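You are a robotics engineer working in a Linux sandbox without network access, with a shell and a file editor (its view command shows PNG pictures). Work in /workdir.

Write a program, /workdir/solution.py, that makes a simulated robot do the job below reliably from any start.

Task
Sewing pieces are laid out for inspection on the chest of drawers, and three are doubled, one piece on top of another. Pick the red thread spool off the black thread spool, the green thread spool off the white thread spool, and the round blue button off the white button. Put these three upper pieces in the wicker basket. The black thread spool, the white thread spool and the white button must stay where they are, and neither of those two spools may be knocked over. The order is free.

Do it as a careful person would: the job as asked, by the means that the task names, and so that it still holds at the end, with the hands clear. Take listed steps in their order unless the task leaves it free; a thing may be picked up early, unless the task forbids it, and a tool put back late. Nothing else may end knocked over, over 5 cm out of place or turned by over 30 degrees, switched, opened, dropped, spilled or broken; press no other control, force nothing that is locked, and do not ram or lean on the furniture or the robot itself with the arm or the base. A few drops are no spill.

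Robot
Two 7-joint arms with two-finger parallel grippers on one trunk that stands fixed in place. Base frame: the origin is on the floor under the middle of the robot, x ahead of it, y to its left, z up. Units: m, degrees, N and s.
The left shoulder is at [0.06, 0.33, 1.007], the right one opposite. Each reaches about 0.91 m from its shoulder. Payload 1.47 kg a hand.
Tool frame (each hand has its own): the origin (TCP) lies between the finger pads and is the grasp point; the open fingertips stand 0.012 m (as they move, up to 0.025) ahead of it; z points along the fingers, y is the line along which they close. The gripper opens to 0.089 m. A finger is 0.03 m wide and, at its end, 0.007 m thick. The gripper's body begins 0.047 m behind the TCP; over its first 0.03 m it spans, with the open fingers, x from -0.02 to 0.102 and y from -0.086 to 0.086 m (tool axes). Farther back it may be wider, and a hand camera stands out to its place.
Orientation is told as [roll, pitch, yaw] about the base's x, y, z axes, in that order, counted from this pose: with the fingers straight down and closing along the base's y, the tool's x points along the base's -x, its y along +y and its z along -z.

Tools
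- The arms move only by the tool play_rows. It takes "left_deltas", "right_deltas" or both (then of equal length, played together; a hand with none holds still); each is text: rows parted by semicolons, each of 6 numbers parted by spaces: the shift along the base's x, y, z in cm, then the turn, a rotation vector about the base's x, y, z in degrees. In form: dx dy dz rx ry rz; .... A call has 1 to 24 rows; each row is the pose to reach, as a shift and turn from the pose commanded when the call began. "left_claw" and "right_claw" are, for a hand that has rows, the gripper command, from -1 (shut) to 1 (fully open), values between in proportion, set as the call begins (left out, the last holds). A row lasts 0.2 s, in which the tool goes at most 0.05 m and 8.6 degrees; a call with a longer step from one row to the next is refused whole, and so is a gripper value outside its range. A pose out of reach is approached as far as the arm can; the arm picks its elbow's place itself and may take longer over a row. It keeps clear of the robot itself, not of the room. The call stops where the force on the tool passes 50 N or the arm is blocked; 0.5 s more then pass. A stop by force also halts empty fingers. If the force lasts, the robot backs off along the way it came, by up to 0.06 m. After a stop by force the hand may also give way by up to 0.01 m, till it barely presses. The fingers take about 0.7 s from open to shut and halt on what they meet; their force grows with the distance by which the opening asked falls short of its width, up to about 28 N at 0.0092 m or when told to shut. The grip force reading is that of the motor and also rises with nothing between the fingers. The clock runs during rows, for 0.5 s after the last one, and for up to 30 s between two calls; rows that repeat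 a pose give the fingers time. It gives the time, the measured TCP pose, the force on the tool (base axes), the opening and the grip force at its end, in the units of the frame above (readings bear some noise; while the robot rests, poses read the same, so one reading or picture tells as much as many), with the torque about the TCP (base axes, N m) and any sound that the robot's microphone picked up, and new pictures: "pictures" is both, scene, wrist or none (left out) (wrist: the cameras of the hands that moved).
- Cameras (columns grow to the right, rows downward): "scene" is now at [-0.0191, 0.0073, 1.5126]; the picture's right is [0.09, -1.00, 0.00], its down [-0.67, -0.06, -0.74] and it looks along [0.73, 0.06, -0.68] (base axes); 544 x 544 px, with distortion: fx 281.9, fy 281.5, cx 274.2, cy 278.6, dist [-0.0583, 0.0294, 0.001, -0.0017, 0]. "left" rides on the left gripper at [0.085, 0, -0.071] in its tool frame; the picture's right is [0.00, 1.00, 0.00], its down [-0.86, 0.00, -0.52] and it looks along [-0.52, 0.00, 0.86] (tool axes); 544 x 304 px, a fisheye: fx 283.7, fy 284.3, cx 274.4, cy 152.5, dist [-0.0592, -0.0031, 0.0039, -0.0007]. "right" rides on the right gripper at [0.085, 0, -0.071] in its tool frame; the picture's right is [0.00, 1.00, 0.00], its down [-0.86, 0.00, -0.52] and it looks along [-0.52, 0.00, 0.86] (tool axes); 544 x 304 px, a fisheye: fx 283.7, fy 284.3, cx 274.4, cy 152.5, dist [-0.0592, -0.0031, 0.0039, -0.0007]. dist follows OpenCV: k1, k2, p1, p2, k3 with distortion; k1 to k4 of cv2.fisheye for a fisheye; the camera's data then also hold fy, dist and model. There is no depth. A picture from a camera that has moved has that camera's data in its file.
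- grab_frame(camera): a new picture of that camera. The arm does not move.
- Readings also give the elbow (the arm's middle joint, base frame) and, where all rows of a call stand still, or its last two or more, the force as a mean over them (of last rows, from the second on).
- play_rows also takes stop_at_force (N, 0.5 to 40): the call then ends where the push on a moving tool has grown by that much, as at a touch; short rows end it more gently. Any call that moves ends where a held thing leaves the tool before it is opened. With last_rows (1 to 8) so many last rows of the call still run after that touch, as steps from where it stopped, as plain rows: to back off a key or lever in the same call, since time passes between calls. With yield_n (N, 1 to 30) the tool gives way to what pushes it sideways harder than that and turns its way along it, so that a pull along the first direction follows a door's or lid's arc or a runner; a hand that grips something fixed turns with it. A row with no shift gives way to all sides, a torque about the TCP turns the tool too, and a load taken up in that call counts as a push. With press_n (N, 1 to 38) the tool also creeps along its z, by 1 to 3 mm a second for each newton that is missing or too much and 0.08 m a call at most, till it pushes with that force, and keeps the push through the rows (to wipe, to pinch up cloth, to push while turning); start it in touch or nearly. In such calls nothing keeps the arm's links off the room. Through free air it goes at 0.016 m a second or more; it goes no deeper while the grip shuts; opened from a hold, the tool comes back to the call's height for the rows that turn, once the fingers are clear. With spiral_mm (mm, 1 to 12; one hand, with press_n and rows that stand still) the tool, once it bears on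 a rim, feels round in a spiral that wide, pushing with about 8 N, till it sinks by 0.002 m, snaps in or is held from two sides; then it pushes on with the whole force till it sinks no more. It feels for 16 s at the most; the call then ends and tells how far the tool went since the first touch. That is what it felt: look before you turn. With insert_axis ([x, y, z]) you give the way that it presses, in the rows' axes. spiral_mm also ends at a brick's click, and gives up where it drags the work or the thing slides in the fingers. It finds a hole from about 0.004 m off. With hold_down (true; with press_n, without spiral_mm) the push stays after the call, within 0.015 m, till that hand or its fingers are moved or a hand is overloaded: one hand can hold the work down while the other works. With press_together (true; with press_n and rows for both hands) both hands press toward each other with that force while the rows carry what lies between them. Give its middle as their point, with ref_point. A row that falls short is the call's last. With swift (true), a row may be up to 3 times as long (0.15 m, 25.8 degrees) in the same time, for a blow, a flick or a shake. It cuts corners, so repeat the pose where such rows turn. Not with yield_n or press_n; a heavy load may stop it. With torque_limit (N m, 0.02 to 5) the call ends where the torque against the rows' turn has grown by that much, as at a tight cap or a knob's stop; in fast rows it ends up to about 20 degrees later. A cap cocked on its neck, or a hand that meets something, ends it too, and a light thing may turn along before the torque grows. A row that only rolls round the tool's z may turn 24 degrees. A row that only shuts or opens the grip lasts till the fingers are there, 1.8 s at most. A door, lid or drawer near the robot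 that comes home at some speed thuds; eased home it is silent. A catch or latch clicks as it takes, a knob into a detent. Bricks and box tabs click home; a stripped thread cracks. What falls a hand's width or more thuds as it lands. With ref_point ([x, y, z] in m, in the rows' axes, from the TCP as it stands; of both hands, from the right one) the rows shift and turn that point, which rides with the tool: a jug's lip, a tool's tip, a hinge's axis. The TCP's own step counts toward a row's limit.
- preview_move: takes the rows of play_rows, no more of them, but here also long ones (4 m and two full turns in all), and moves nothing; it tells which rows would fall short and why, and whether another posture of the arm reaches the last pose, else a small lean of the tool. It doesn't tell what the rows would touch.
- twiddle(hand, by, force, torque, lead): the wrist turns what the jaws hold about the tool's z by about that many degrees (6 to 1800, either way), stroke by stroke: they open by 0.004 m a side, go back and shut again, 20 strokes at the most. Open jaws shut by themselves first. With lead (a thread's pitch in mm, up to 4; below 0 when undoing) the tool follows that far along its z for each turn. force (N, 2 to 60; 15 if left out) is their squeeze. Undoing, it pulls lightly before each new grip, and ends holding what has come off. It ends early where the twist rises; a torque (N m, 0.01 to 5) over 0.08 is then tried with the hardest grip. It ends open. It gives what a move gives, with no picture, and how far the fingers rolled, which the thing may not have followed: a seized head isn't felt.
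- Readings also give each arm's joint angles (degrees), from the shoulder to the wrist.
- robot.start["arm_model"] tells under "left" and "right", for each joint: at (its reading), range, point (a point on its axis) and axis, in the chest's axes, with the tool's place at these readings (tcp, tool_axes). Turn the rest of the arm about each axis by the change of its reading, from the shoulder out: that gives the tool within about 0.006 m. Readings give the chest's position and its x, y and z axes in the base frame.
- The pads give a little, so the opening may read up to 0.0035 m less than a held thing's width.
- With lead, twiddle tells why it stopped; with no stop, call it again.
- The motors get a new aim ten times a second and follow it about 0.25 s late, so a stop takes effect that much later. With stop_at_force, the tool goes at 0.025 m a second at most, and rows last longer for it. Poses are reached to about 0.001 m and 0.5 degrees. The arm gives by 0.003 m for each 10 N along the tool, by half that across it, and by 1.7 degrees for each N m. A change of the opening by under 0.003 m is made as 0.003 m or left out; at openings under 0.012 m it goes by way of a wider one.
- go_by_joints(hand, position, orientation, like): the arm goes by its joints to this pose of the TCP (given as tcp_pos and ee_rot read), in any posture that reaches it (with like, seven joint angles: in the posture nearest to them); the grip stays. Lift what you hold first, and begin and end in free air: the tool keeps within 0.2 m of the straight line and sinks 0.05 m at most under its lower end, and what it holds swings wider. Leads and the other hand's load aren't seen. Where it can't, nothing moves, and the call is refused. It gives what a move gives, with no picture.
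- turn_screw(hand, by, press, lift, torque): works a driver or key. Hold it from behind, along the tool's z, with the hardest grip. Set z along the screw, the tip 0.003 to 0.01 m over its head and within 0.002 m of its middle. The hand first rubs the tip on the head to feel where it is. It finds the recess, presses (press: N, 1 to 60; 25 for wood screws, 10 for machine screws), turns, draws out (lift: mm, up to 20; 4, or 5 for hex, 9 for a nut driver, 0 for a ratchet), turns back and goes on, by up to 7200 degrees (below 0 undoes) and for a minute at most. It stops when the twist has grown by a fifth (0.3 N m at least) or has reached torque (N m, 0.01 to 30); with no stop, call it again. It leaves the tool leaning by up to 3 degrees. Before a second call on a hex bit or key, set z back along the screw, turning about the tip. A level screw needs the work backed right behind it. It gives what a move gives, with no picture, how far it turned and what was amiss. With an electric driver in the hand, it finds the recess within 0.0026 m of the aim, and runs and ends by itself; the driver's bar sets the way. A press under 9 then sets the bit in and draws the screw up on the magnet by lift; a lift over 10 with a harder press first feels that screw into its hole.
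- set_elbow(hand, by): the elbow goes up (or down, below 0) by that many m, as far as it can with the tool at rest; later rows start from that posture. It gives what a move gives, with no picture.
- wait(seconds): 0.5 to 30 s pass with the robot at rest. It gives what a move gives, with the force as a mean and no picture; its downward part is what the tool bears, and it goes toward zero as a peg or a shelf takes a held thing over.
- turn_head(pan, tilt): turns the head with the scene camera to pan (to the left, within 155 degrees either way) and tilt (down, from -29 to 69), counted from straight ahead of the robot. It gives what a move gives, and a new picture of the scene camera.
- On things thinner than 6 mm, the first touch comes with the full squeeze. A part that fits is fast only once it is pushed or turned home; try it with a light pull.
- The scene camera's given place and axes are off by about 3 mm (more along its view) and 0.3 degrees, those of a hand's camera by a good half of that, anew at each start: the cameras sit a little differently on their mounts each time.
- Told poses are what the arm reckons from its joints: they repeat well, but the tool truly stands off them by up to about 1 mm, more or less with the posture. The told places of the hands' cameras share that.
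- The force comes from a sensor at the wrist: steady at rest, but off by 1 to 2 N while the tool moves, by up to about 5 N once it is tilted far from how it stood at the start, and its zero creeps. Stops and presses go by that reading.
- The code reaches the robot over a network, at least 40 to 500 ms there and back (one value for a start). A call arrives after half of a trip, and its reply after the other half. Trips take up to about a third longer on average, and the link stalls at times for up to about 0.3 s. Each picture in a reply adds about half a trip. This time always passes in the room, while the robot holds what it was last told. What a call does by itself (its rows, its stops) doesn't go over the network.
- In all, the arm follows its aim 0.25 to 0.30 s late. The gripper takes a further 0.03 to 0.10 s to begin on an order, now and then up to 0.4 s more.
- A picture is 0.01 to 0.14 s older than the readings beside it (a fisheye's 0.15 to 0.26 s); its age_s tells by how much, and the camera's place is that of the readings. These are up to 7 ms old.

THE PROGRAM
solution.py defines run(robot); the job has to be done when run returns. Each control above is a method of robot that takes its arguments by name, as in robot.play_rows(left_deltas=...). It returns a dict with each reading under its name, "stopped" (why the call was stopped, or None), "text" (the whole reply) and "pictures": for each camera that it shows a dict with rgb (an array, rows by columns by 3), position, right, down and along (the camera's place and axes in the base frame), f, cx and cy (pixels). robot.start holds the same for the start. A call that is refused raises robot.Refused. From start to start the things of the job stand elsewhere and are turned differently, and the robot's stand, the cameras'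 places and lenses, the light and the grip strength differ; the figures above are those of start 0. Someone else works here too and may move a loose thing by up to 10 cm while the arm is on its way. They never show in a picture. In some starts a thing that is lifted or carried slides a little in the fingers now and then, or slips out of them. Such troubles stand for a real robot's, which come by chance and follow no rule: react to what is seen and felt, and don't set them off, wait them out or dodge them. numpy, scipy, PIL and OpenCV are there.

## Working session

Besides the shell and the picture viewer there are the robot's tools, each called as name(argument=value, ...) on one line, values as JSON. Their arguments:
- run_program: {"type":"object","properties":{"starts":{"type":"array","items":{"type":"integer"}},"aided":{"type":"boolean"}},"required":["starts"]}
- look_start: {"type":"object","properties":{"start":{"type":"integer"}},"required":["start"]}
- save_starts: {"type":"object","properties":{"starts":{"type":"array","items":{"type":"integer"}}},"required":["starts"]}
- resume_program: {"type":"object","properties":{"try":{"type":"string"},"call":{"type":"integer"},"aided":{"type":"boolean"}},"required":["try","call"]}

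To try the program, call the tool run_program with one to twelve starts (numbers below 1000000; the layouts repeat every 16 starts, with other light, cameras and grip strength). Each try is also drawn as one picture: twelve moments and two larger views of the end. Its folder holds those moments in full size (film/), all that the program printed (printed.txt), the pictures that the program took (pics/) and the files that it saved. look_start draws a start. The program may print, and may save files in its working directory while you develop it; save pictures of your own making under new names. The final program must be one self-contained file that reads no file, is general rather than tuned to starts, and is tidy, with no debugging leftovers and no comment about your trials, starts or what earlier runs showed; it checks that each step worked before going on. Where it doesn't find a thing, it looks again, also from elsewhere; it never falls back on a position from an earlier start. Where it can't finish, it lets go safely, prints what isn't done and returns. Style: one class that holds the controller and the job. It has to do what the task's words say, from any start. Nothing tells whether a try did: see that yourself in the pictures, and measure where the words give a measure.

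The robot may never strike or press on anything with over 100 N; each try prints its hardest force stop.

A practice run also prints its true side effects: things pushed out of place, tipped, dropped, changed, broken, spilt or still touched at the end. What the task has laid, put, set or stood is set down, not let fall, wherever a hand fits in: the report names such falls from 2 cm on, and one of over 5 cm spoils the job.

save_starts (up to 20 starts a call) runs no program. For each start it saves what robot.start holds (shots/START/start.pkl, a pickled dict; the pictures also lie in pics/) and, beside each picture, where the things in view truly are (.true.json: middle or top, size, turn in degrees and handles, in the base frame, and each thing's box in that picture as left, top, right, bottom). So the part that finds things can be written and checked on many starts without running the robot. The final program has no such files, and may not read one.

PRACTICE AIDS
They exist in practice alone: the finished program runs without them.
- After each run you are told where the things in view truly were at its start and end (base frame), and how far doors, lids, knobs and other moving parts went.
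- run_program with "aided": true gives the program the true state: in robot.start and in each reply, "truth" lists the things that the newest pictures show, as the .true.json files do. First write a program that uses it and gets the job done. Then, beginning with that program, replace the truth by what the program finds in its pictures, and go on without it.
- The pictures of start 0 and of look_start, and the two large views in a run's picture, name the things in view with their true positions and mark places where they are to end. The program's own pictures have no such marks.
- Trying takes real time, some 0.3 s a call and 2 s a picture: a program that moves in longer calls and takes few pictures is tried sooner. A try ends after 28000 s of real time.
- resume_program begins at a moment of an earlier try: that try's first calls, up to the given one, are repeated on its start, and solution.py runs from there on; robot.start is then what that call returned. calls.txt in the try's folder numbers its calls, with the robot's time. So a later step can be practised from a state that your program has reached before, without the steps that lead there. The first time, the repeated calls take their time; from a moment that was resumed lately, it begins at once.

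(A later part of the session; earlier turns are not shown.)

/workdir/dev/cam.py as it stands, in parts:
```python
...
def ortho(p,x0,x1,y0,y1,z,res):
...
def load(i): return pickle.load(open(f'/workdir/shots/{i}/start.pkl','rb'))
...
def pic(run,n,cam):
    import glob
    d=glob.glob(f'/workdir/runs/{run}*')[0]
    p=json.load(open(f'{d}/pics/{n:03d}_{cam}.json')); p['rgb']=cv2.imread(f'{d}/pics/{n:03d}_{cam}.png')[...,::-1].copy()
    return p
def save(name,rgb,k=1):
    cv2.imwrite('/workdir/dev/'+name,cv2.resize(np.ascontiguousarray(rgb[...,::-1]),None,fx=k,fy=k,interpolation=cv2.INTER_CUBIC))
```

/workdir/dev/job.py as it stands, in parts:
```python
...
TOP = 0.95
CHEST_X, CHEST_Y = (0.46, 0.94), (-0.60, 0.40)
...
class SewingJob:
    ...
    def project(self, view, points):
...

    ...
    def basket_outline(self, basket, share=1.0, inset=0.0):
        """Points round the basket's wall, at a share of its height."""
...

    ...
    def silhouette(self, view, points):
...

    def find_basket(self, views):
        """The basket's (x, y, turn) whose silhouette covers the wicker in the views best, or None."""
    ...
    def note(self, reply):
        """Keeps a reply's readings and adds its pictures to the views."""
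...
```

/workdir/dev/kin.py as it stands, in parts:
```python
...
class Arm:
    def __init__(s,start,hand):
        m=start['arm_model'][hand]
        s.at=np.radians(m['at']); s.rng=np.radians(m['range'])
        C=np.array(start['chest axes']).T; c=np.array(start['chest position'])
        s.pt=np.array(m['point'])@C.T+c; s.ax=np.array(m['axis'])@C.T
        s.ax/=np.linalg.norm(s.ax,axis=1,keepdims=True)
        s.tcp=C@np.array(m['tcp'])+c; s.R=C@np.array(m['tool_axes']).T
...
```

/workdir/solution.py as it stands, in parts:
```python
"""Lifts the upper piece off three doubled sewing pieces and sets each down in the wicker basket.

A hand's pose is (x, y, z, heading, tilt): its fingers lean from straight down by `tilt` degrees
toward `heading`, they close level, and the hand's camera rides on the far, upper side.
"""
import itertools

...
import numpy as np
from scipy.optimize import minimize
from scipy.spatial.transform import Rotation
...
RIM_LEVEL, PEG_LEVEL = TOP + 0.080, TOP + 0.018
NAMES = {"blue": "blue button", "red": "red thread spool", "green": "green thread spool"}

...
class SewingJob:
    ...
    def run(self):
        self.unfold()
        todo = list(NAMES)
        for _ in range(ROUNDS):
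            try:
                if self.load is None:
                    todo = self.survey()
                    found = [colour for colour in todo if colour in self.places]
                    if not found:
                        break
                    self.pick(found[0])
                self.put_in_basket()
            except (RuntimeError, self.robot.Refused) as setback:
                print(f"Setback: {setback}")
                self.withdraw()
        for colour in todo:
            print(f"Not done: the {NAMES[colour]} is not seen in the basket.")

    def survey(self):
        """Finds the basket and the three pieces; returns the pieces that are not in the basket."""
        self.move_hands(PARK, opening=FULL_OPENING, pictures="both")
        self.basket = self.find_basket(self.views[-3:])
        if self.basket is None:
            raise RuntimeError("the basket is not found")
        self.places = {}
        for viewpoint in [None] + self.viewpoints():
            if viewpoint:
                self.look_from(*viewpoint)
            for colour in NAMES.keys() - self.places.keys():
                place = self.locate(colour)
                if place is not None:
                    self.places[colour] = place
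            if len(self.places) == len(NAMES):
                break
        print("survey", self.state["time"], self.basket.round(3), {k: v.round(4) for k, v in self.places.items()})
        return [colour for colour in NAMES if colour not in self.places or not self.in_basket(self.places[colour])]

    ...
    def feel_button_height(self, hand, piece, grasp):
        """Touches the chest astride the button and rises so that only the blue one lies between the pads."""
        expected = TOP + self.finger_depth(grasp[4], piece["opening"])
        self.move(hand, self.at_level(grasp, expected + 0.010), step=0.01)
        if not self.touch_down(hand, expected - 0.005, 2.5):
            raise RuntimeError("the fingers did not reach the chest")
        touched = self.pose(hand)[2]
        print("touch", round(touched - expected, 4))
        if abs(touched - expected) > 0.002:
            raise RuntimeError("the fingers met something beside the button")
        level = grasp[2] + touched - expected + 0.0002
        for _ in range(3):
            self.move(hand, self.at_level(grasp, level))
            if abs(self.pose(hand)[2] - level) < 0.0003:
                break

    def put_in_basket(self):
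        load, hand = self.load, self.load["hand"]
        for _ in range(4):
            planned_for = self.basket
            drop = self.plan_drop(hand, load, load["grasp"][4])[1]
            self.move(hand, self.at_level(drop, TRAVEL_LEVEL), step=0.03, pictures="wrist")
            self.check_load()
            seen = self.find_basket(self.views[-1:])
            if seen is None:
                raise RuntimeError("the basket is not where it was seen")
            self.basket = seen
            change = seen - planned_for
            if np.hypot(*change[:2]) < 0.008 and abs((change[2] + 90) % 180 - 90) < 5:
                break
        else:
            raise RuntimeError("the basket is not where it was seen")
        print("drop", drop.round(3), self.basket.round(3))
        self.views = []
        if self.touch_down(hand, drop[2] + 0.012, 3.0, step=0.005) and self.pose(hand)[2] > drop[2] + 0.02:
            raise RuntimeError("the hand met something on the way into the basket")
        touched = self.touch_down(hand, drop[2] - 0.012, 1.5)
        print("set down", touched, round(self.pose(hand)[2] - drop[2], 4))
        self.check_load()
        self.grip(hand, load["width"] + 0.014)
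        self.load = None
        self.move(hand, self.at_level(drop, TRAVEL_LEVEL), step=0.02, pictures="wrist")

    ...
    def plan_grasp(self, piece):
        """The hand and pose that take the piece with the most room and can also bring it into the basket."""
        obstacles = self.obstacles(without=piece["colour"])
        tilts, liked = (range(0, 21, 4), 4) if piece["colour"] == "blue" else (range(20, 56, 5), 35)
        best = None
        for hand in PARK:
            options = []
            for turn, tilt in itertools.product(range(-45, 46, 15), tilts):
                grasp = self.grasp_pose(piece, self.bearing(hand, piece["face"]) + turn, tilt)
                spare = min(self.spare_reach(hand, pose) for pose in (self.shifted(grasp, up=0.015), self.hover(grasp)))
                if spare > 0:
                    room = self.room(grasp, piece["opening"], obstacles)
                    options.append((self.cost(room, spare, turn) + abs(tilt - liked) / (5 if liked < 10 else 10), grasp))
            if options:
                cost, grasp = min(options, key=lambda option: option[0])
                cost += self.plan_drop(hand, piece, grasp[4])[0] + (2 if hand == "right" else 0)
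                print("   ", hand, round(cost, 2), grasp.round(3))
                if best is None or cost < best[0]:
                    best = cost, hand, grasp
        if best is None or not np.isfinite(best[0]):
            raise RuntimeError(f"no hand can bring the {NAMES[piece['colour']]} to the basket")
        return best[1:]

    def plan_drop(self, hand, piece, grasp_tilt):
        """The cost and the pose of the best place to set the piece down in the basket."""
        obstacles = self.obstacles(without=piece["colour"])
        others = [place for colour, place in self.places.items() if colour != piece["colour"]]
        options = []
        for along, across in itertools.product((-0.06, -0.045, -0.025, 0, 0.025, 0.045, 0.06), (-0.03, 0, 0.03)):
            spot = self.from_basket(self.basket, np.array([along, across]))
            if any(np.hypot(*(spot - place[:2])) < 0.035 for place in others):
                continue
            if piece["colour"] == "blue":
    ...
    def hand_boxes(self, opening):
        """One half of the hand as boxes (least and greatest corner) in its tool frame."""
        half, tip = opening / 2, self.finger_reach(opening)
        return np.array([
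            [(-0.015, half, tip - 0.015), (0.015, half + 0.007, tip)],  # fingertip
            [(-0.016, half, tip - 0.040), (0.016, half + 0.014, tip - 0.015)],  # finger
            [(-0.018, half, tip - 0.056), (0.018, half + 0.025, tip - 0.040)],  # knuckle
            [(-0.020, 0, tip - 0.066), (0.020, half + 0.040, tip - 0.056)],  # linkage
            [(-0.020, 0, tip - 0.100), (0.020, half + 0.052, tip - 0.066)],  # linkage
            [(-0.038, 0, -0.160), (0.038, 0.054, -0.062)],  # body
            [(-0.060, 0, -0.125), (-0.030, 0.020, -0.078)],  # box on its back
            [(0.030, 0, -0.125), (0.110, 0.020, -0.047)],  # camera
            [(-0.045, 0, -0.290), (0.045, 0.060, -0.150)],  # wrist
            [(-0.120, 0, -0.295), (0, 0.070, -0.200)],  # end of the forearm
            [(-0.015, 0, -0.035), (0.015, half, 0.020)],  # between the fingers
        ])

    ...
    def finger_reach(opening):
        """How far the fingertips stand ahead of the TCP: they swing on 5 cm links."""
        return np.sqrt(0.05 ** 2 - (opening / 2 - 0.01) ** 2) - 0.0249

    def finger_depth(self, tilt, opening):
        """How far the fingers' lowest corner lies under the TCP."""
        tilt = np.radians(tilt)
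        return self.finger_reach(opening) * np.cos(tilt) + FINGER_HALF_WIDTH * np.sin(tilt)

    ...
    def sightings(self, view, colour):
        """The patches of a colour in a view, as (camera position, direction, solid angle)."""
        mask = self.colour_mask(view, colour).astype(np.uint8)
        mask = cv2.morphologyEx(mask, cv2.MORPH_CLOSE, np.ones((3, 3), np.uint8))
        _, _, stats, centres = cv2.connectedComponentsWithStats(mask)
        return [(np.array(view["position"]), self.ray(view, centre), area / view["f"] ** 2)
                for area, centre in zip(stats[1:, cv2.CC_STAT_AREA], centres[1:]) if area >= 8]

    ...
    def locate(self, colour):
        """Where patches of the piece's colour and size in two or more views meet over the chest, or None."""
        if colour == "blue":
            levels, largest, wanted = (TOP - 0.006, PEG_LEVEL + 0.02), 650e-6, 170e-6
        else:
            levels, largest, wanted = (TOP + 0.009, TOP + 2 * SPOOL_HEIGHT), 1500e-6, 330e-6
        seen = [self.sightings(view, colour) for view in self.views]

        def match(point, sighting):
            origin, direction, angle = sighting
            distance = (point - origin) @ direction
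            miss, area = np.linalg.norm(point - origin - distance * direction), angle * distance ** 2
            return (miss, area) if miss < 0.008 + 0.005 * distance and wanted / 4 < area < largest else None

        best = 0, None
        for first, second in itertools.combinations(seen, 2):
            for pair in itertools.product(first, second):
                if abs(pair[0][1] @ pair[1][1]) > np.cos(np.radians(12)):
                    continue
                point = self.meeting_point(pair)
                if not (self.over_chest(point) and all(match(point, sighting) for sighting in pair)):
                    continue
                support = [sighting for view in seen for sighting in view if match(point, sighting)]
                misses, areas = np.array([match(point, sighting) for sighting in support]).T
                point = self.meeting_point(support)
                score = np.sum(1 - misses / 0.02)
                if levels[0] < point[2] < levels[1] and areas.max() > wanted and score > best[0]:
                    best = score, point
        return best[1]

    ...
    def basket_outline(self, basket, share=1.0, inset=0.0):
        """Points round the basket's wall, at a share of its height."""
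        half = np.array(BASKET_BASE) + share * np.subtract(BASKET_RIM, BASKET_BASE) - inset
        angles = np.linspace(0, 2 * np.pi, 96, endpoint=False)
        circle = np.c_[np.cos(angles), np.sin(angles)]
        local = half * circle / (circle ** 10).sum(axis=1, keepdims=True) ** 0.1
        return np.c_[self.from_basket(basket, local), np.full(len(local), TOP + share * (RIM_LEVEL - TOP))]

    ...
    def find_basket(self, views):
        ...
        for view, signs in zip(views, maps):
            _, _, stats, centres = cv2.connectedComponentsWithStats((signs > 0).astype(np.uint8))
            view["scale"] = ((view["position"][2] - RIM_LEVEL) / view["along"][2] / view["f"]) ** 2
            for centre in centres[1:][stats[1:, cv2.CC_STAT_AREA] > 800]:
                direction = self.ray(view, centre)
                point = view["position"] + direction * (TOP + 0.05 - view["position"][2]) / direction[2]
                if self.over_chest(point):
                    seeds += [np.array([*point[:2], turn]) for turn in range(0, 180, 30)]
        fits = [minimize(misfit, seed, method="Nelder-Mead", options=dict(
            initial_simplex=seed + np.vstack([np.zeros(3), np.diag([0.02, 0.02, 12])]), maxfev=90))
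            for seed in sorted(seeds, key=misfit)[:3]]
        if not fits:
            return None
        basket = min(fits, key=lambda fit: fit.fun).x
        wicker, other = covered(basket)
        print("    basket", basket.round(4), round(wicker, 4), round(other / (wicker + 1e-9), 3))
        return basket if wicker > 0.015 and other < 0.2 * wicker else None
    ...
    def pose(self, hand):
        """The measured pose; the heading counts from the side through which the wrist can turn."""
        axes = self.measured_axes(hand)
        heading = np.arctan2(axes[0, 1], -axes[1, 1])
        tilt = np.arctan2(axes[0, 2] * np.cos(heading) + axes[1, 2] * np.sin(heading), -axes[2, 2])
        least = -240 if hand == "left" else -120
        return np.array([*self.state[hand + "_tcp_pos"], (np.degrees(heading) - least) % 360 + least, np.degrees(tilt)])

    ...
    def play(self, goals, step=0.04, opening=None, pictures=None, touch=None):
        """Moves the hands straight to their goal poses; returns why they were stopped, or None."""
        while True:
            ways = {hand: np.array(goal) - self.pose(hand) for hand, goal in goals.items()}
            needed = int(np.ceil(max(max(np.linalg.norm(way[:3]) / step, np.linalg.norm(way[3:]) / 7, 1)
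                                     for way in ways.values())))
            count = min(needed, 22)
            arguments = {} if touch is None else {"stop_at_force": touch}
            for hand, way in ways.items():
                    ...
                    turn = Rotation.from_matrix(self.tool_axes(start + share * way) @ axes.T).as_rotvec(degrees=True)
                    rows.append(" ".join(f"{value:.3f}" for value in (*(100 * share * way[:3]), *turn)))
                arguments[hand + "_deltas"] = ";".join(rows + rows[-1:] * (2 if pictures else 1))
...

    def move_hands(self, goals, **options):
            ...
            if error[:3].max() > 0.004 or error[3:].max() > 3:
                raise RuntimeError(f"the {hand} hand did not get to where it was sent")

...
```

View /workdir/runs/007_start1/film.png

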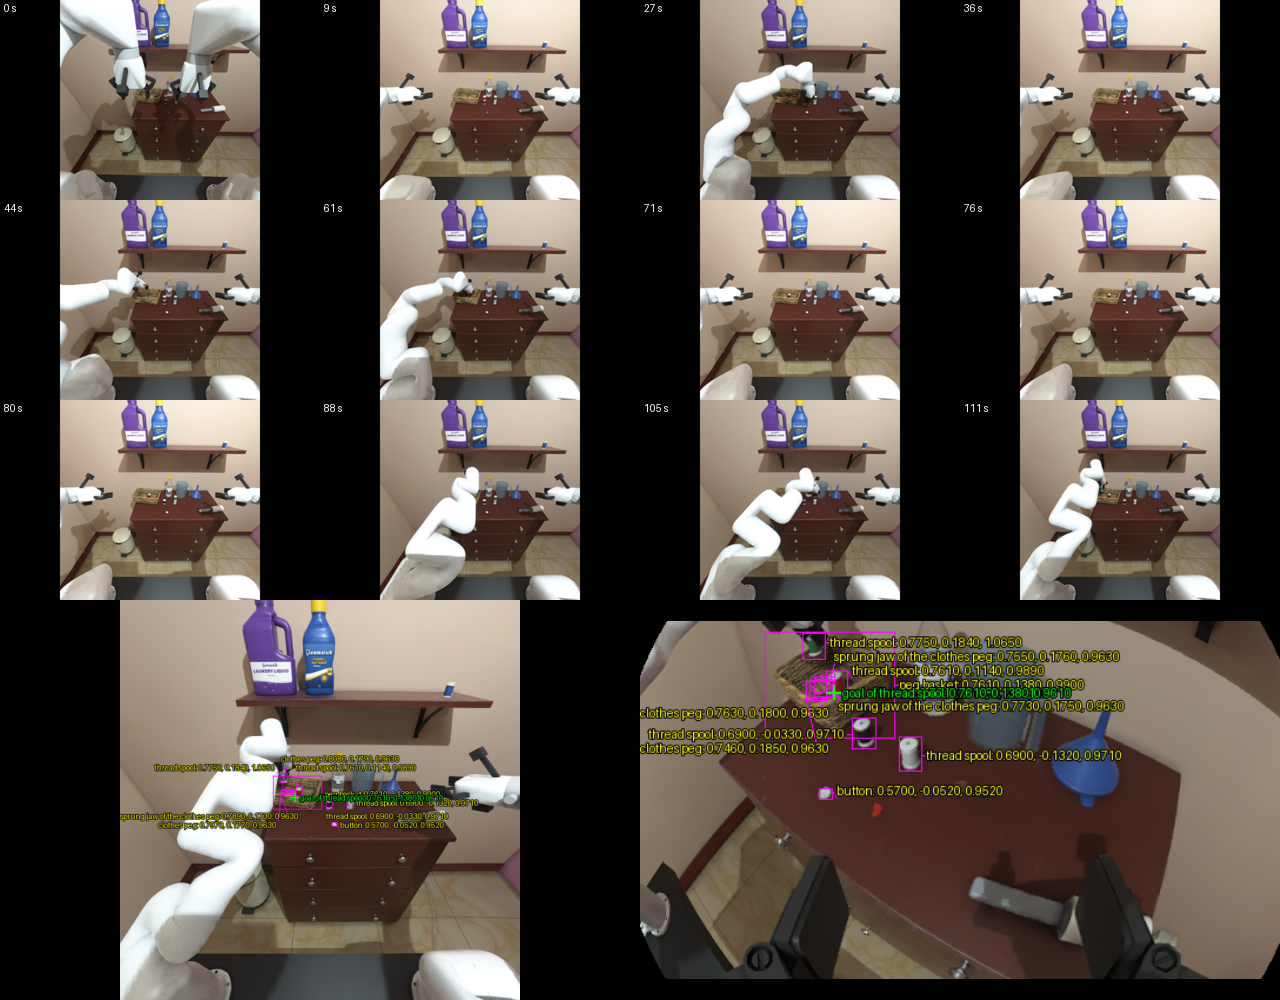

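```bash
cd /workdir && ls runs/007_start1; python3 - <<'E'
import pickle,numpy as np
log=pickle.load(open('runs/007_start1/log.pkl','rb'))
for i in range(9,15):
    n,k,r=log[i]
    print(i,n,{a:(b if len(str(b))<60 else str(b)[:30]+'...'+str(b)[-50:]) for a,b in k.items()})
    print('   ',r['left_tcp_pos'],r['left_ee_rot'],r['left_gripper_width'],r['left_grasp_force'],r['stopped'])
    print('   ',[ (t['name'],t['centre']) for t in r.get('truth',{}).get('things',[]) if t['name']=='button'] if isinstance(r.get('truth'),dict) else [(t['name'],t['centre']) for t in r.get('truth',[]) if t['name']=='button'])
print(log[13][2]['text'])
print(log[13][2].keys())
E
```

```text
calls.txt
film
film.png
log.pkl
pics
printed.txt
solution.py
9 play_rows {'left_deltas': '0.021 0.025 0.299 0.199 0.100 ...99 0.100 0.366;0.021 0.025 0.299 0.199 0.100 0.366'}
    [0.5673, -0.0512, 0.9796] [0.1, 8.2, 143.4] 0.0338 0.2 None
    [('button', [0.57, -0.052, 0.955]), ('button', [0.57, -0.052, 0.952]), ('button', [0.69, -0.224, 0.952])]
10 play_rows {'left_deltas': '0 0 0 0 0 0;0 0 0 0 0 0;0 0 0 0 0 0;0 0 0 0 0 0', 'left_claw': -0.7747747747747749}
    [0.5676, -0.0511, 0.9799] [0.1, 7.8, 143.4] 0.022 23.9 None
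    [('button', [0.57, -0.052, 0.955]), ('button', [0.57, -0.052, 0.952]), ('button', [0.69, -0.224, 0.952])]
11 play_rows {'left_deltas': '0.007 0.005 0.478 0.040 -0.113....220 -0.134;0.021 0.015 1.435 -0.040 -0.220 -0.134'}
    [0.5684, -0.0509, 0.9941] [0.1, 7.8, 143.4] 0.022 23.9 None
    [('button', [0.571, -0.052, 0.97]), ('button', [0.57, -0.052, 0.952]), ('button', [0.69, -0.224, 0.952])]
12 play_rows {'left_deltas': '-0.012 -0.001 1.878 0.056 -0.0...20 -0.134;-0.059 -0.005 9.390 -0.040 -0.220 -0.134', 'pictures': 'wrist'}
    [0.5674, -0.0508, 1.0874] [-0.2, 8.1, 143.4] 0.022 23.4 None
    [('button', [0.57, -0.052, 1.063]), ('button', [0.57, -0.052, 0.952]), ('button', [0.69, -0.224, 0.952])]
13 play_rows {'left_deltas': '1.997 1.929 0.005 -1.054 -1.13...3 23.309;21.971 21.220 0.060 -7.323 -15.363 23.309', 'pictures': 'wrist'}
    [0.7523, 0.1275, 1.089] [0.1, 22.4, 162.9] 0.0101 0.1 stopped in row 10 (left hand): the held thing left the tool; the commanded pose is now the measured one
    [('button', [0.803, 0.132, 0.96]), ('button', [0.57, -0.052, 0.952])]
14 play_rows {'left_deltas': '-2.923 2.025 1.310 -1.324 -4.3....869;-29.230 20.250 13.100 -20.038 -41.158 -16.869', 'left_claw': 1.0, 'right_deltas': '0.004 -0.001 -0.005 0.349 0.21....222 -0.080;0.040 -0.010 -0.050 0.347 0.222 -0.080', 'right_claw': 1.0, 'pictures': 'both'}
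    [0.4594, 0.3298, 1.2199] [-0.2, 68.0, 144.9] 0.0886 0.0 None
    [('button', [0.803, 0.132, 0.96]), ('button', [0.57, -0.052, 0.952]), ('button', [0.695, -0.254, 0.952]), ('button', [0.69, -0.224, 0.952])]
time: 31.2
left_tcp_pos: [0.7523, 0.1275, 1.089]
left_ee_rot: [0.1, 22.4, 162.9]
left_contact_force: [0.0, -0.3, 0.0]
left_torque: [0.04, 0.0, 0.02]
left_gripper_width: 0.0101
left_grasp_force: 0.1
left_joint angles: [2.9, 37.6, 24.6, 54.4, -16.9, 68.3, 6.0]
left_elbow: [0.275, 0.297, 1.2098]
right_tcp_pos: [0.4596, -0.3699, 1.2205]
right_ee_rot: [1.1, 68.0, -146.9]
right_contact_force: [1.1, -0.4, -0.1]
right_torque: [0.03, 0.06, 0.14]
right_gripper_width: 0.0889
right_grasp_force: 0.0
right_joint angles: [1.3, -46.5, -18.7, 139.6, 49.5, 44.8, -73.8]
right_elbow: [-0.1179, -0.3511, 1.245]
left joints allow a turn about the tool's z of: [190.0, -180.0]
chest position: [-0.0, 0.0001, 1.007]
chest axes: [[1.0, 0.0, 0.0], [0.0, 1.0, 0.0], [0.0, 0.0, 1.0]]
head pan, tilt: [0.0, 38.0]
heard: thud
stopped in row 10 (left hand): the held thing left the tool; the commanded pose is now the measured one
dict_keys(['stopped', 'text', 'time', 'left_tcp_pos', 'left_ee_rot', 'left_contact_force', 'left_torque', 'left_gripper_width', 'left_grasp_force', 'left_joint angles', 'left_elbow', 'right_tcp_pos', 'right_ee_rot', 'right_contact_force', 'right_torque', 'right_gripper_width', 'right_grasp_force', 'right_joint angles', 'right_elbow', "left joints allow a turn about the tool's z of", 'chest position', 'chest axes', 'head pan, tilt', 'heard', 'stopped in row 10 (left hand)', 'truth', 'pictures'])
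```

```bash
cd /workdir && cat > dev/sheet.py <<'E'
import sys,pickle,numpy as np,cv2,glob
def log(run): return pickle.load(open(glob.glob(f'/workdir/runs/{run}')[0]+'/log.pkl','rb'))
def sheet(items,name,cols=3,k=1.0):
    ims=[]
    for label,rgb in items:
        im=np.zeros((304,544,3),np.uint8)
        if rgb.shape[0]>304: rgb=rgb[120:424]
        im[:rgb.shape[0],:rgb.shape[1]]=rgb[...,::-1]
        cv2.putText(im,label,(4,16),0,0.55,(0,255,255),1,cv2.LINE_AA); ims.append(im)
    while len(ims)%cols: ims.append(np.zeros_like(ims[0]))
    S=np.vstack([np.hstack(ims[i:i+cols]) for i in range(0,len(ims),cols)])
    cv2.imwrite('/workdir/dev/'+name,cv2.resize(S,None,fx=k,fy=k,interpolation=cv2.INTER_AREA))
if __name__=='__main__':
    L=log(sys.argv[1]); sel=[int(a) for a in sys.argv[2:]]
    items=[(f'{i} {c}',p['rgb']) for i,(n,k,r) in enumerate(L) if not sel or i in sel for c,p in r.get('pictures',{}).items()]
    sheet(items[:15],'sheet.png')
E
python3 dev/sheet.py 007_start1 5 6 12 13 17 19 20 24 25 29
```

```text
(no output)
```

View /workdir/dev/sheet.png

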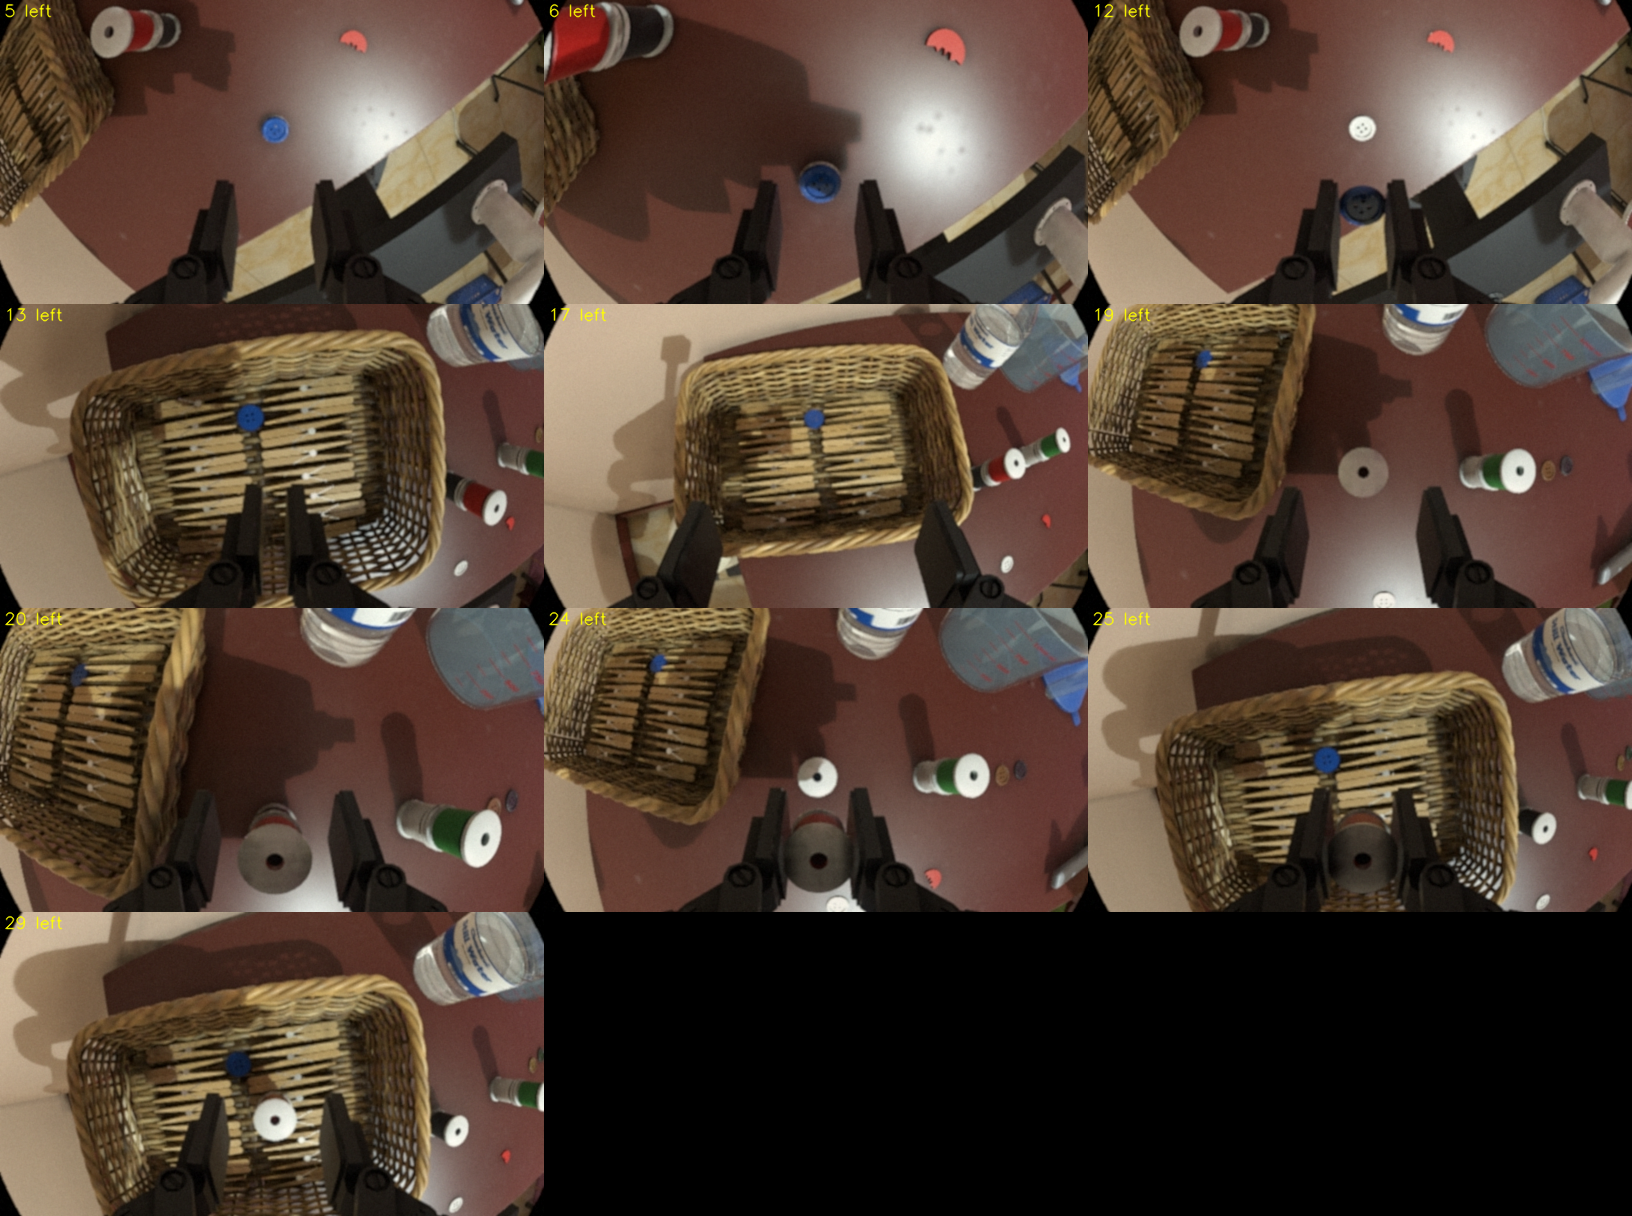

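```bash
cd /workdir/dev && cat > t3.py <<'E'
import sys,itertools,numpy as np,cv2,time
from job import *
from sheet import log
class R: pass
def make(L,upto):
    r=R(); r.start=L[0][2]; j=SewingJob(r); j.note(L[upto][2]); return j
outs=[]
for run in ['007_start0','007_start1','007_start2','007_start4']:
    L=log(run); j=make(L,3); j.basket=j.find_basket(j.views)
    t=time.time()
    xs,ys,zs=np.arange(*CHEST_X,0.008),np.arange(*CHEST_Y,0.008),TOP+np.arange(0.004,0.23,0.012)
    grid=np.stack(np.meshgrid(xs,ys,zs,indexing='ij'),-1)
    wood=[];other=[]
    for v in j.views:
        m=np.where((v['red']>0.36)&(v['red']<0.85)&(v['red']+v['blue']>0.12),1,2).astype(np.uint8)
        shell=np.vstack([j.basket_outline(j.basket,s,-0.008) for s in (0,1.05)])
        for c in v['fingers']+[shell]: cv2.fillConvexPoly(m,j.silhouette(v,c),0)
        px=j.project(v,grid).reshape(len(xs),-1,2).astype(np.float32)
        s=cv2.remap(m,px,None,cv2.INTER_NEAREST).reshape(grid.shape[:3])
        wood.append(s==1); other.append(s==2)
    wood=np.sum(wood,0); other=np.sum(other,0)
    top=np.zeros(grid.shape[:2],np.uint8)
    bare=cv2.morphologyEx((wood[...,0]>=2).astype(np.uint8),cv2.MORPH_OPEN,np.ones((3,3),np.uint8))
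    cv2.fillConvexPoly(top,cv2.convexHull(cv2.findNonZero(bare)),1)
    top=cv2.erode(top,np.ones((3,3),np.uint8))
    solid=np.cumprod(wood==0,axis=2)*((other[...,0]>=2)&(top>0))[...,None]
    H=solid.sum(2)
    print(run,time.time()-t,solid.sum())
    im=cv2.applyColorMap((H*13).astype(np.uint8),cv2.COLORMAP_JET); im[H==0]=0; im[(top>0)&(H==0)]=60
    im=cv2.resize(im[::-1,::-1],None,fx=4,fy=4,interpolation=cv2.INTER_NEAREST)
    import cam
    o=[cv2.resize(cam.ortho(v,*CHEST_X,*CHEST_Y,TOP,0.002)[...,::-1],im.shape[1::-1]) for v in j.views if v['camera']!='scene']
    outs.append(np.hstack([im]+o))
cv2.imwrite('sheet.png',np.vstack(outs))
E
python3 t3.py
```

```text
    basket [ 0.6413  0.1341 85.9898] 0.0697 0.064
007_start0 0.14171576499938965 7730
    basket [ 0.7632  0.1394 80.5829] 0.0544 0.057
007_start1 0.11403107643127441 6136
    basket [  0.6587   0.1576 -11.1006] 0.0656 0.068
007_start2 0.08649158477783203 7236
    basket [ 0.5853  0.1521 86.0873] 0.0791 0.05
007_start4 0.07968664169311523 3805
```

View /workdir/dev/sheet.png

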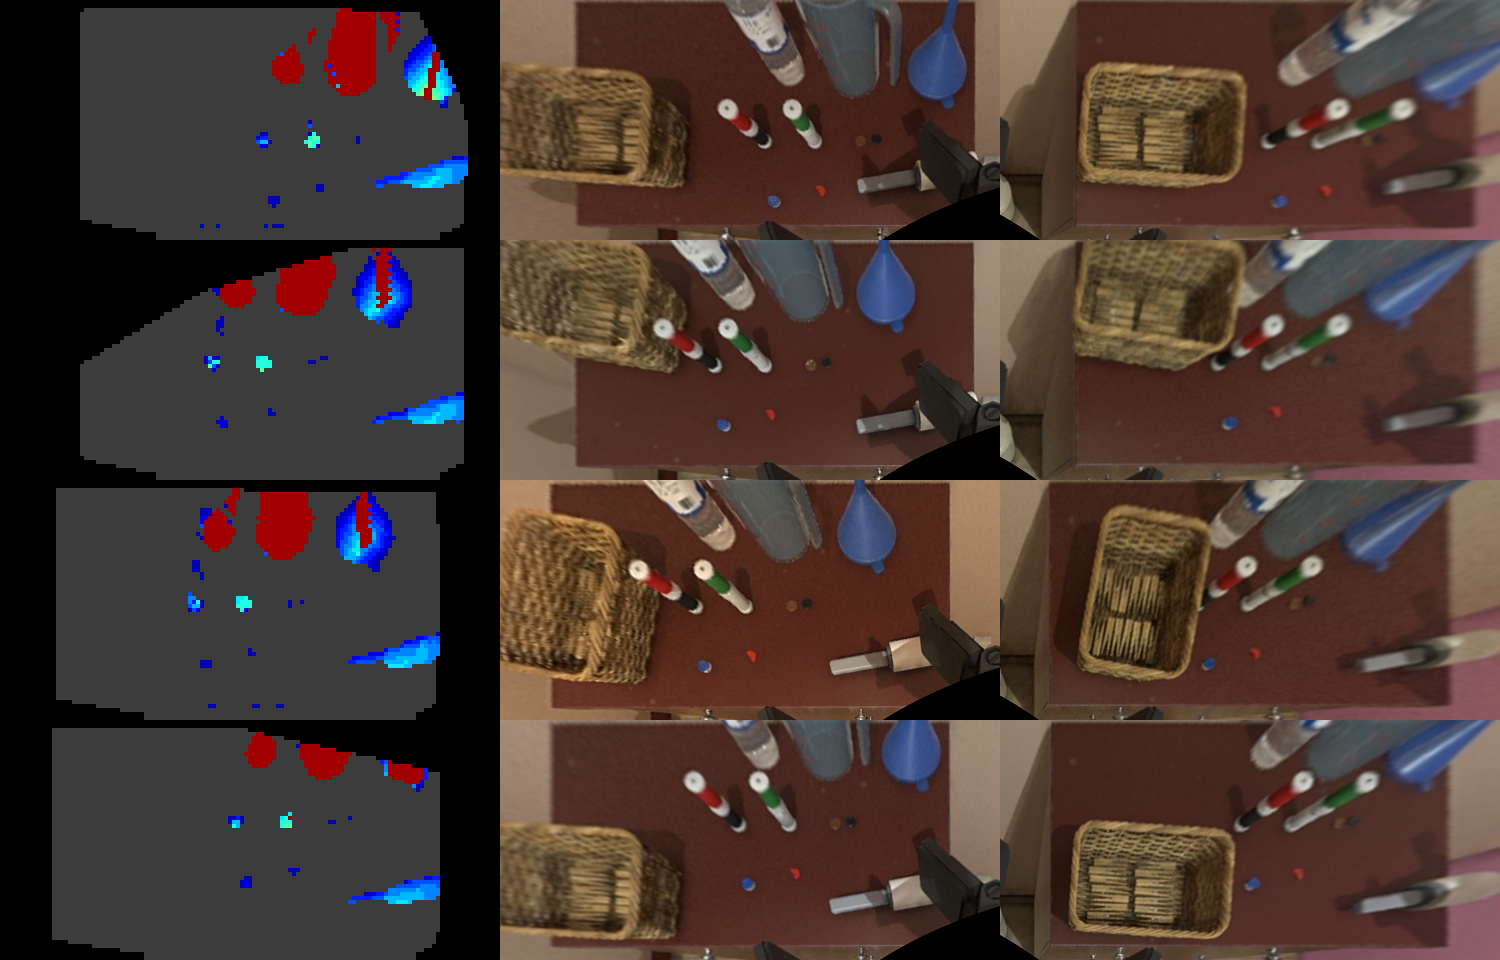

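```bash
cd /workdir/dev && cp job.py job_v1.py && cat > job.py <<'E'
"""Lifts the upper piece off three doubled sewing pieces and sets each down in the wicker basket.

A hand's pose is (x, y, z, heading, tilt): its fingers lean from straight down by `tilt` degrees
toward `heading`, they close level, and the hand's camera rides on the far, upper side.
The basket's pose is (x, y, turn). The upper pieces go by their colours.
"""
import itertools

import cv2
import numpy as np
from scipy.optimize import minimize
from scipy.spatial.transform import Rotation

# The furniture and the things of the job (m).
TOP = 0.95
CHEST_X, CHEST_Y = (0.46, 0.94), (-0.60, 0.40)
SHELF_FRONT, SHELF_UNDERSIDE = 0.70, 1.385
SPOOL_RADIUS, SPOOL_HEIGHT = 0.014, 0.043
BUTTON_RADIUS, BUTTON_HEIGHT = 0.011, 0.0035
BASKET_RIM, BASKET_BASE = (0.130, 0.090), (0.110, 0.070)
RIM_LEVEL, PEG_LEVEL = TOP + 0.080, TOP + 0.018
UPPER = {"blue": "blue button", "red": "red thread spool", "green": "green thread spool"}
LOWER = {"blue": "white button", "red": "black thread spool", "green": "white thread spool"}

# The robot.
FULL_OPENING = 0.0888
FINGER_HALF_WIDTH = 0.015
WRIST_LENGTH, WRIST_OFFSET, ARM_LENGTH = 0.247, 0.076, 0.640
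FINGERS_DOWN = np.diag([-1.0, 1.0, -1.0])
PARK = {"left": (0.46, 0.33, 1.22, -35, 68), "right": (0.46, -0.37, 1.22, 32, 68)}
TRAVEL_LEVEL = RIM_LEVEL + 0.058

ROUNDS, ATTEMPTS = 16, 6


class SewingJob:
    def __init__(self, robot):
        self.robot = robot
        self.state = robot.start
        chest = np.array(robot.start["chest position"])
        self.shoulders = {hand: chest + robot.start["arm_model"][hand]["point"][0] for hand in PARK}
        self.cast = {}  # each camera's colour cast
        self.views = []  # the pictures taken since things were last touched
        self.basket = None
        self.clutter = None  # points on the other things that stand on the chest
        self.places = {}  # the middle of each upper piece that was found
        self.stored = set()  # the upper pieces that were seen in the basket
        self.uncovered = {}  # the upper face of each lower piece that was laid bare
        self.load = None  # the piece between the fingers

    # ------------------------------------------------------------------ the job

    def run(self):
        attempts = dict.fromkeys(UPPER, 0)
        self.unfold()
        for remaining in reversed(range(ROUNDS)):
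            try:
                self.survey()
                waiting = [colour for colour in UPPER
                           if colour in self.places and colour not in self.stored and attempts[colour] < ATTEMPTS]
                if not (waiting and remaining):
                    break
                attempts[waiting[0]] += 1
                self.pick(waiting[0])
                self.put_in_basket()
            except (RuntimeError, self.robot.Refused) as setback:
                print(f"Setback: {setback}")
                self.recover()
        self.report()

    def report(self):
        faults = [f"the {UPPER[colour]} is not seen in the basket" for colour in UPPER if colour not in self.stored]
        faults += [f"the {LOWER[colour]} is not where it was" for colour, face in self.uncovered.items()
                   if self.is_bare(face)]
        print(f"Not done: {'; '.join(faults)}." if faults else "Done: all three upper pieces are in the basket.")

    def survey(self):
        """Finds the basket, the clutter and the pieces; looks from elsewhere for what it misses."""
        self.move_hands(PARK, opening=FULL_OPENING, pictures="both")
        overview = self.views[-3:]
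        self.basket = self.find_basket(overview)
        if self.basket is None and not self.search(self.chest_viewpoints(), self.basket_shows):
            raise RuntimeError("the basket is not found")
        self.clutter = self.find_clutter(overview)
        self.places = {}
        if not self.pieces_show():
            self.search(self.basket_viewpoints() + self.chest_viewpoints(), self.pieces_show)
        dbg("survey", self.state["time"], self.basket.round(3), {k: v.round(4) for k, v in self.places.items()}, self.stored)

    def search(self, viewpoints, found):
        """Looks from one viewpoint after another till `found` says so, and parks the hands again."""
        success = False
        for hand, pose in viewpoints:
            self.move_hands({**PARK, hand: pose}, pictures="wrist")
            success = found()
            if success:
                break
        self.move_hands(PARK)
        return success

    def basket_viewpoints(self):
        over = [np.array([*self.basket[:2], RIM_LEVEL + 0.16, self.bearing("left", self.basket) + turn, 50])
                for turn in (0, 35, -35)]
        poses = [self.shifted(pose, back=0.08) for pose in over]
        return [("left", pose) for pose in poses if self.room(pose, FULL_OPENING, self.obstacles()) > 0.02]

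    @staticmethod
    def chest_viewpoints():
        return [("left", (0.60, 0.25, 1.20, -10, 55)), ("left", (0.52, 0.05, 1.20, -20, 45)),
                ("right", (0.52, -0.20, 1.20, 10, 45)), ("right", (0.60, -0.38, 1.20, 0, 55))]

    def basket_shows(self):
        self.basket = self.find_basket(self.views[-2:])
        return self.basket is not None

    def pieces_show(self):
        """Updates the places of the upper pieces; tells whether all are accounted for."""
        for colour in UPPER.keys() - self.places.keys():
            place = self.find_in_basket(colour)
            if place is not None:
                self.stored.add(colour)
            elif colour not in self.stored:
                place = self.find_on_chest(colour)
            if place is not None:
                self.places[colour] = place
        return len(self.stored | self.places.keys()) == len(UPPER)

    def pick(self, colour):
        """Goes over a piece, measures it from there, grips it and lifts it."""
        piece = self.piece_at(colour, self.places[colour])
        hand, grasp = self.plan_grasp(piece)
        self.approach(hand, piece, grasp)
        if colour != "blue" and not piece["stacked"] and self.measure_lying(piece):
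            before, (hand, grasp) = hand, self.plan_grasp(piece)
            if hand != before:
                self.move_hands(PARK)
            self.approach(hand, piece, grasp)
        grasp = self.aim(piece, grasp, 0.018)
        low = colour == "blue" or piece["turn"] is not None
        self.move(hand, self.shifted(grasp, up=0.025 if low else 0), step=0.02, pictures="wrist")
        grasp = self.aim(piece, grasp, 0.008)
        if colour == "blue":
            self.feel_button_height(hand, piece, grasp)
        elif not low:
            self.move(hand, grasp, step=0.005)
        elif self.touch_down(hand, grasp, 2.5, step=0.004):
            raise RuntimeError(f"the fingers met something beside the {UPPER[colour]}")
        self.take(hand, piece, grasp)

    def approach(self, hand, piece, grasp):
        dbg("pick", piece["colour"], hand, grasp.round(3), piece["stacked"], piece["turn"])
        self.travel(hand, self.hover(grasp), self.opening(piece, grasp))
        if self.basket_has_moved():
            raise RuntimeError("the basket was moved")

    def feel_button_height(self, hand, piece, grasp):
        """Touches the chest astride the button and rises so that only the blue one lies between the pads."""
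        expected = TOP + self.finger_depth(grasp[4], self.opening(piece, grasp))
        self.move(hand, self.at_level(grasp, expected + 0.010), step=0.01)
        if not self.touch_down(hand, self.at_level(grasp, expected - 0.005), 2.5):
            raise RuntimeError("the fingers did not reach the chest")
        touched = self.pose(hand)[2]
        dbg("touch", round(touched - expected, 4))
        if abs(touched - expected) > 0.002:
            raise RuntimeError("the fingers met something beside the button")
        level = grasp[2] + touched - expected + 0.0002
        for _ in range(3):
            self.move(hand, self.at_level(grasp, level))
            if abs(self.pose(hand)[2] - level) < 0.0003:
                break

    def take(self, hand, piece, grasp):
        """Grips the piece and lifts it; checks that it is held and that the one under it stayed."""
        colour, width = piece["colour"], self.width(piece, grasp)
        self.views = []
        self.grip(hand, width - 0.012)
        if abs(self.state[hand + "_gripper_width"] - width) > 0.005:
            self.grip(hand, self.opening(piece, grasp))
            raise RuntimeError(f"the fingers did not close on the {UPPER[colour]}")
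        self.load = dict(piece, hand=hand, grasp=grasp, width=width)
        del self.places[colour]
        if piece["stacked"]:
            self.uncovered.setdefault(colour, piece["middle"] - [0, 0, piece["height"] / 2])
        self.move(hand, self.shifted(grasp, up=0.015), step=0.005)
        self.move(hand, self.hover(grasp), step=0.025, pictures="wrist")
        self.check_load()
        if colour == "blue" and piece["stacked"] and self.is_bare(self.uncovered[colour]):
            raise RuntimeError("the white button came along")

    def put_in_basket(self):
        """Carries the load over the basket, lowers it till it touches and lets go."""
        load, hand, blocked = self.load, self.load["hand"], []
        for _ in range(ATTEMPTS):
            drop = self.plan_drop(hand, load, load["grasp"], blocked)[1]
            if drop is None:
                break
            over = self.at_level(drop, TRAVEL_LEVEL)
            self.travel(hand, over, load["width"])
            self.check_load()
            if self.basket_has_moved():
                continue
            dbg("drop", drop.round(3), self.basket.round(3))
            self.views = []
            if not self.touch_down(hand, self.shifted(drop, up=0.012), 3.0, step=0.005):
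                self.touch_down(hand, self.shifted(drop, up=-0.012), 1.5)
            dbg("set down", round(self.pose(hand)[2] - drop[2], 4))
            self.check_load()
            if self.pose(hand)[2] < drop[2] + 0.018:
                self.let_go()
                self.move(hand, over, step=0.02, pictures="wrist")
                return
            blocked.append(drop[:2])
            self.move(hand, over, step=0.02)
        raise RuntimeError(f"no way into the basket is found for the {UPPER[load['colour']]}")

    def basket_has_moved(self):
        """Measures the basket again in the newest views of both hands."""
        seen = self.find_basket(self.views[-2:])
        if seen is None:
            seen = self.find_basket(self.views[-2:] + [self.develop("scene", self.robot.grab_frame(camera="scene"))])
        if seen is None:
            dbg("basket not confirmed")
            return False
        change = seen - self.basket
        moved = np.hypot(*change[:2]) > 0.012 or abs((change[2] + 90) % 180 - 90) > 6
        if moved:
            dbg("basket moved", change.round(3))
            self.basket = seen
        return moved

    def is_loaded(self):
        return self.load is not None and self.state[self.load["hand"] + "_gripper_width"] > self.load["width"] - 0.007

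    def check_load(self):
        if not self.is_loaded():
            raise RuntimeError(f"the {UPPER[self.load['colour']]} slipped out of the fingers")

    def let_go(self):
        self.grip(self.load["hand"], self.load["width"] + 0.014)
        self.load = None

    def recover(self):
        """Brings the hands up clear of everything, and puts back what one of them still holds."""
        self.rise()
        if self.is_loaded():
            hand, grasp = self.load["hand"], self.load["grasp"]
            self.play({hand: self.hover(grasp)}, step=0.03)
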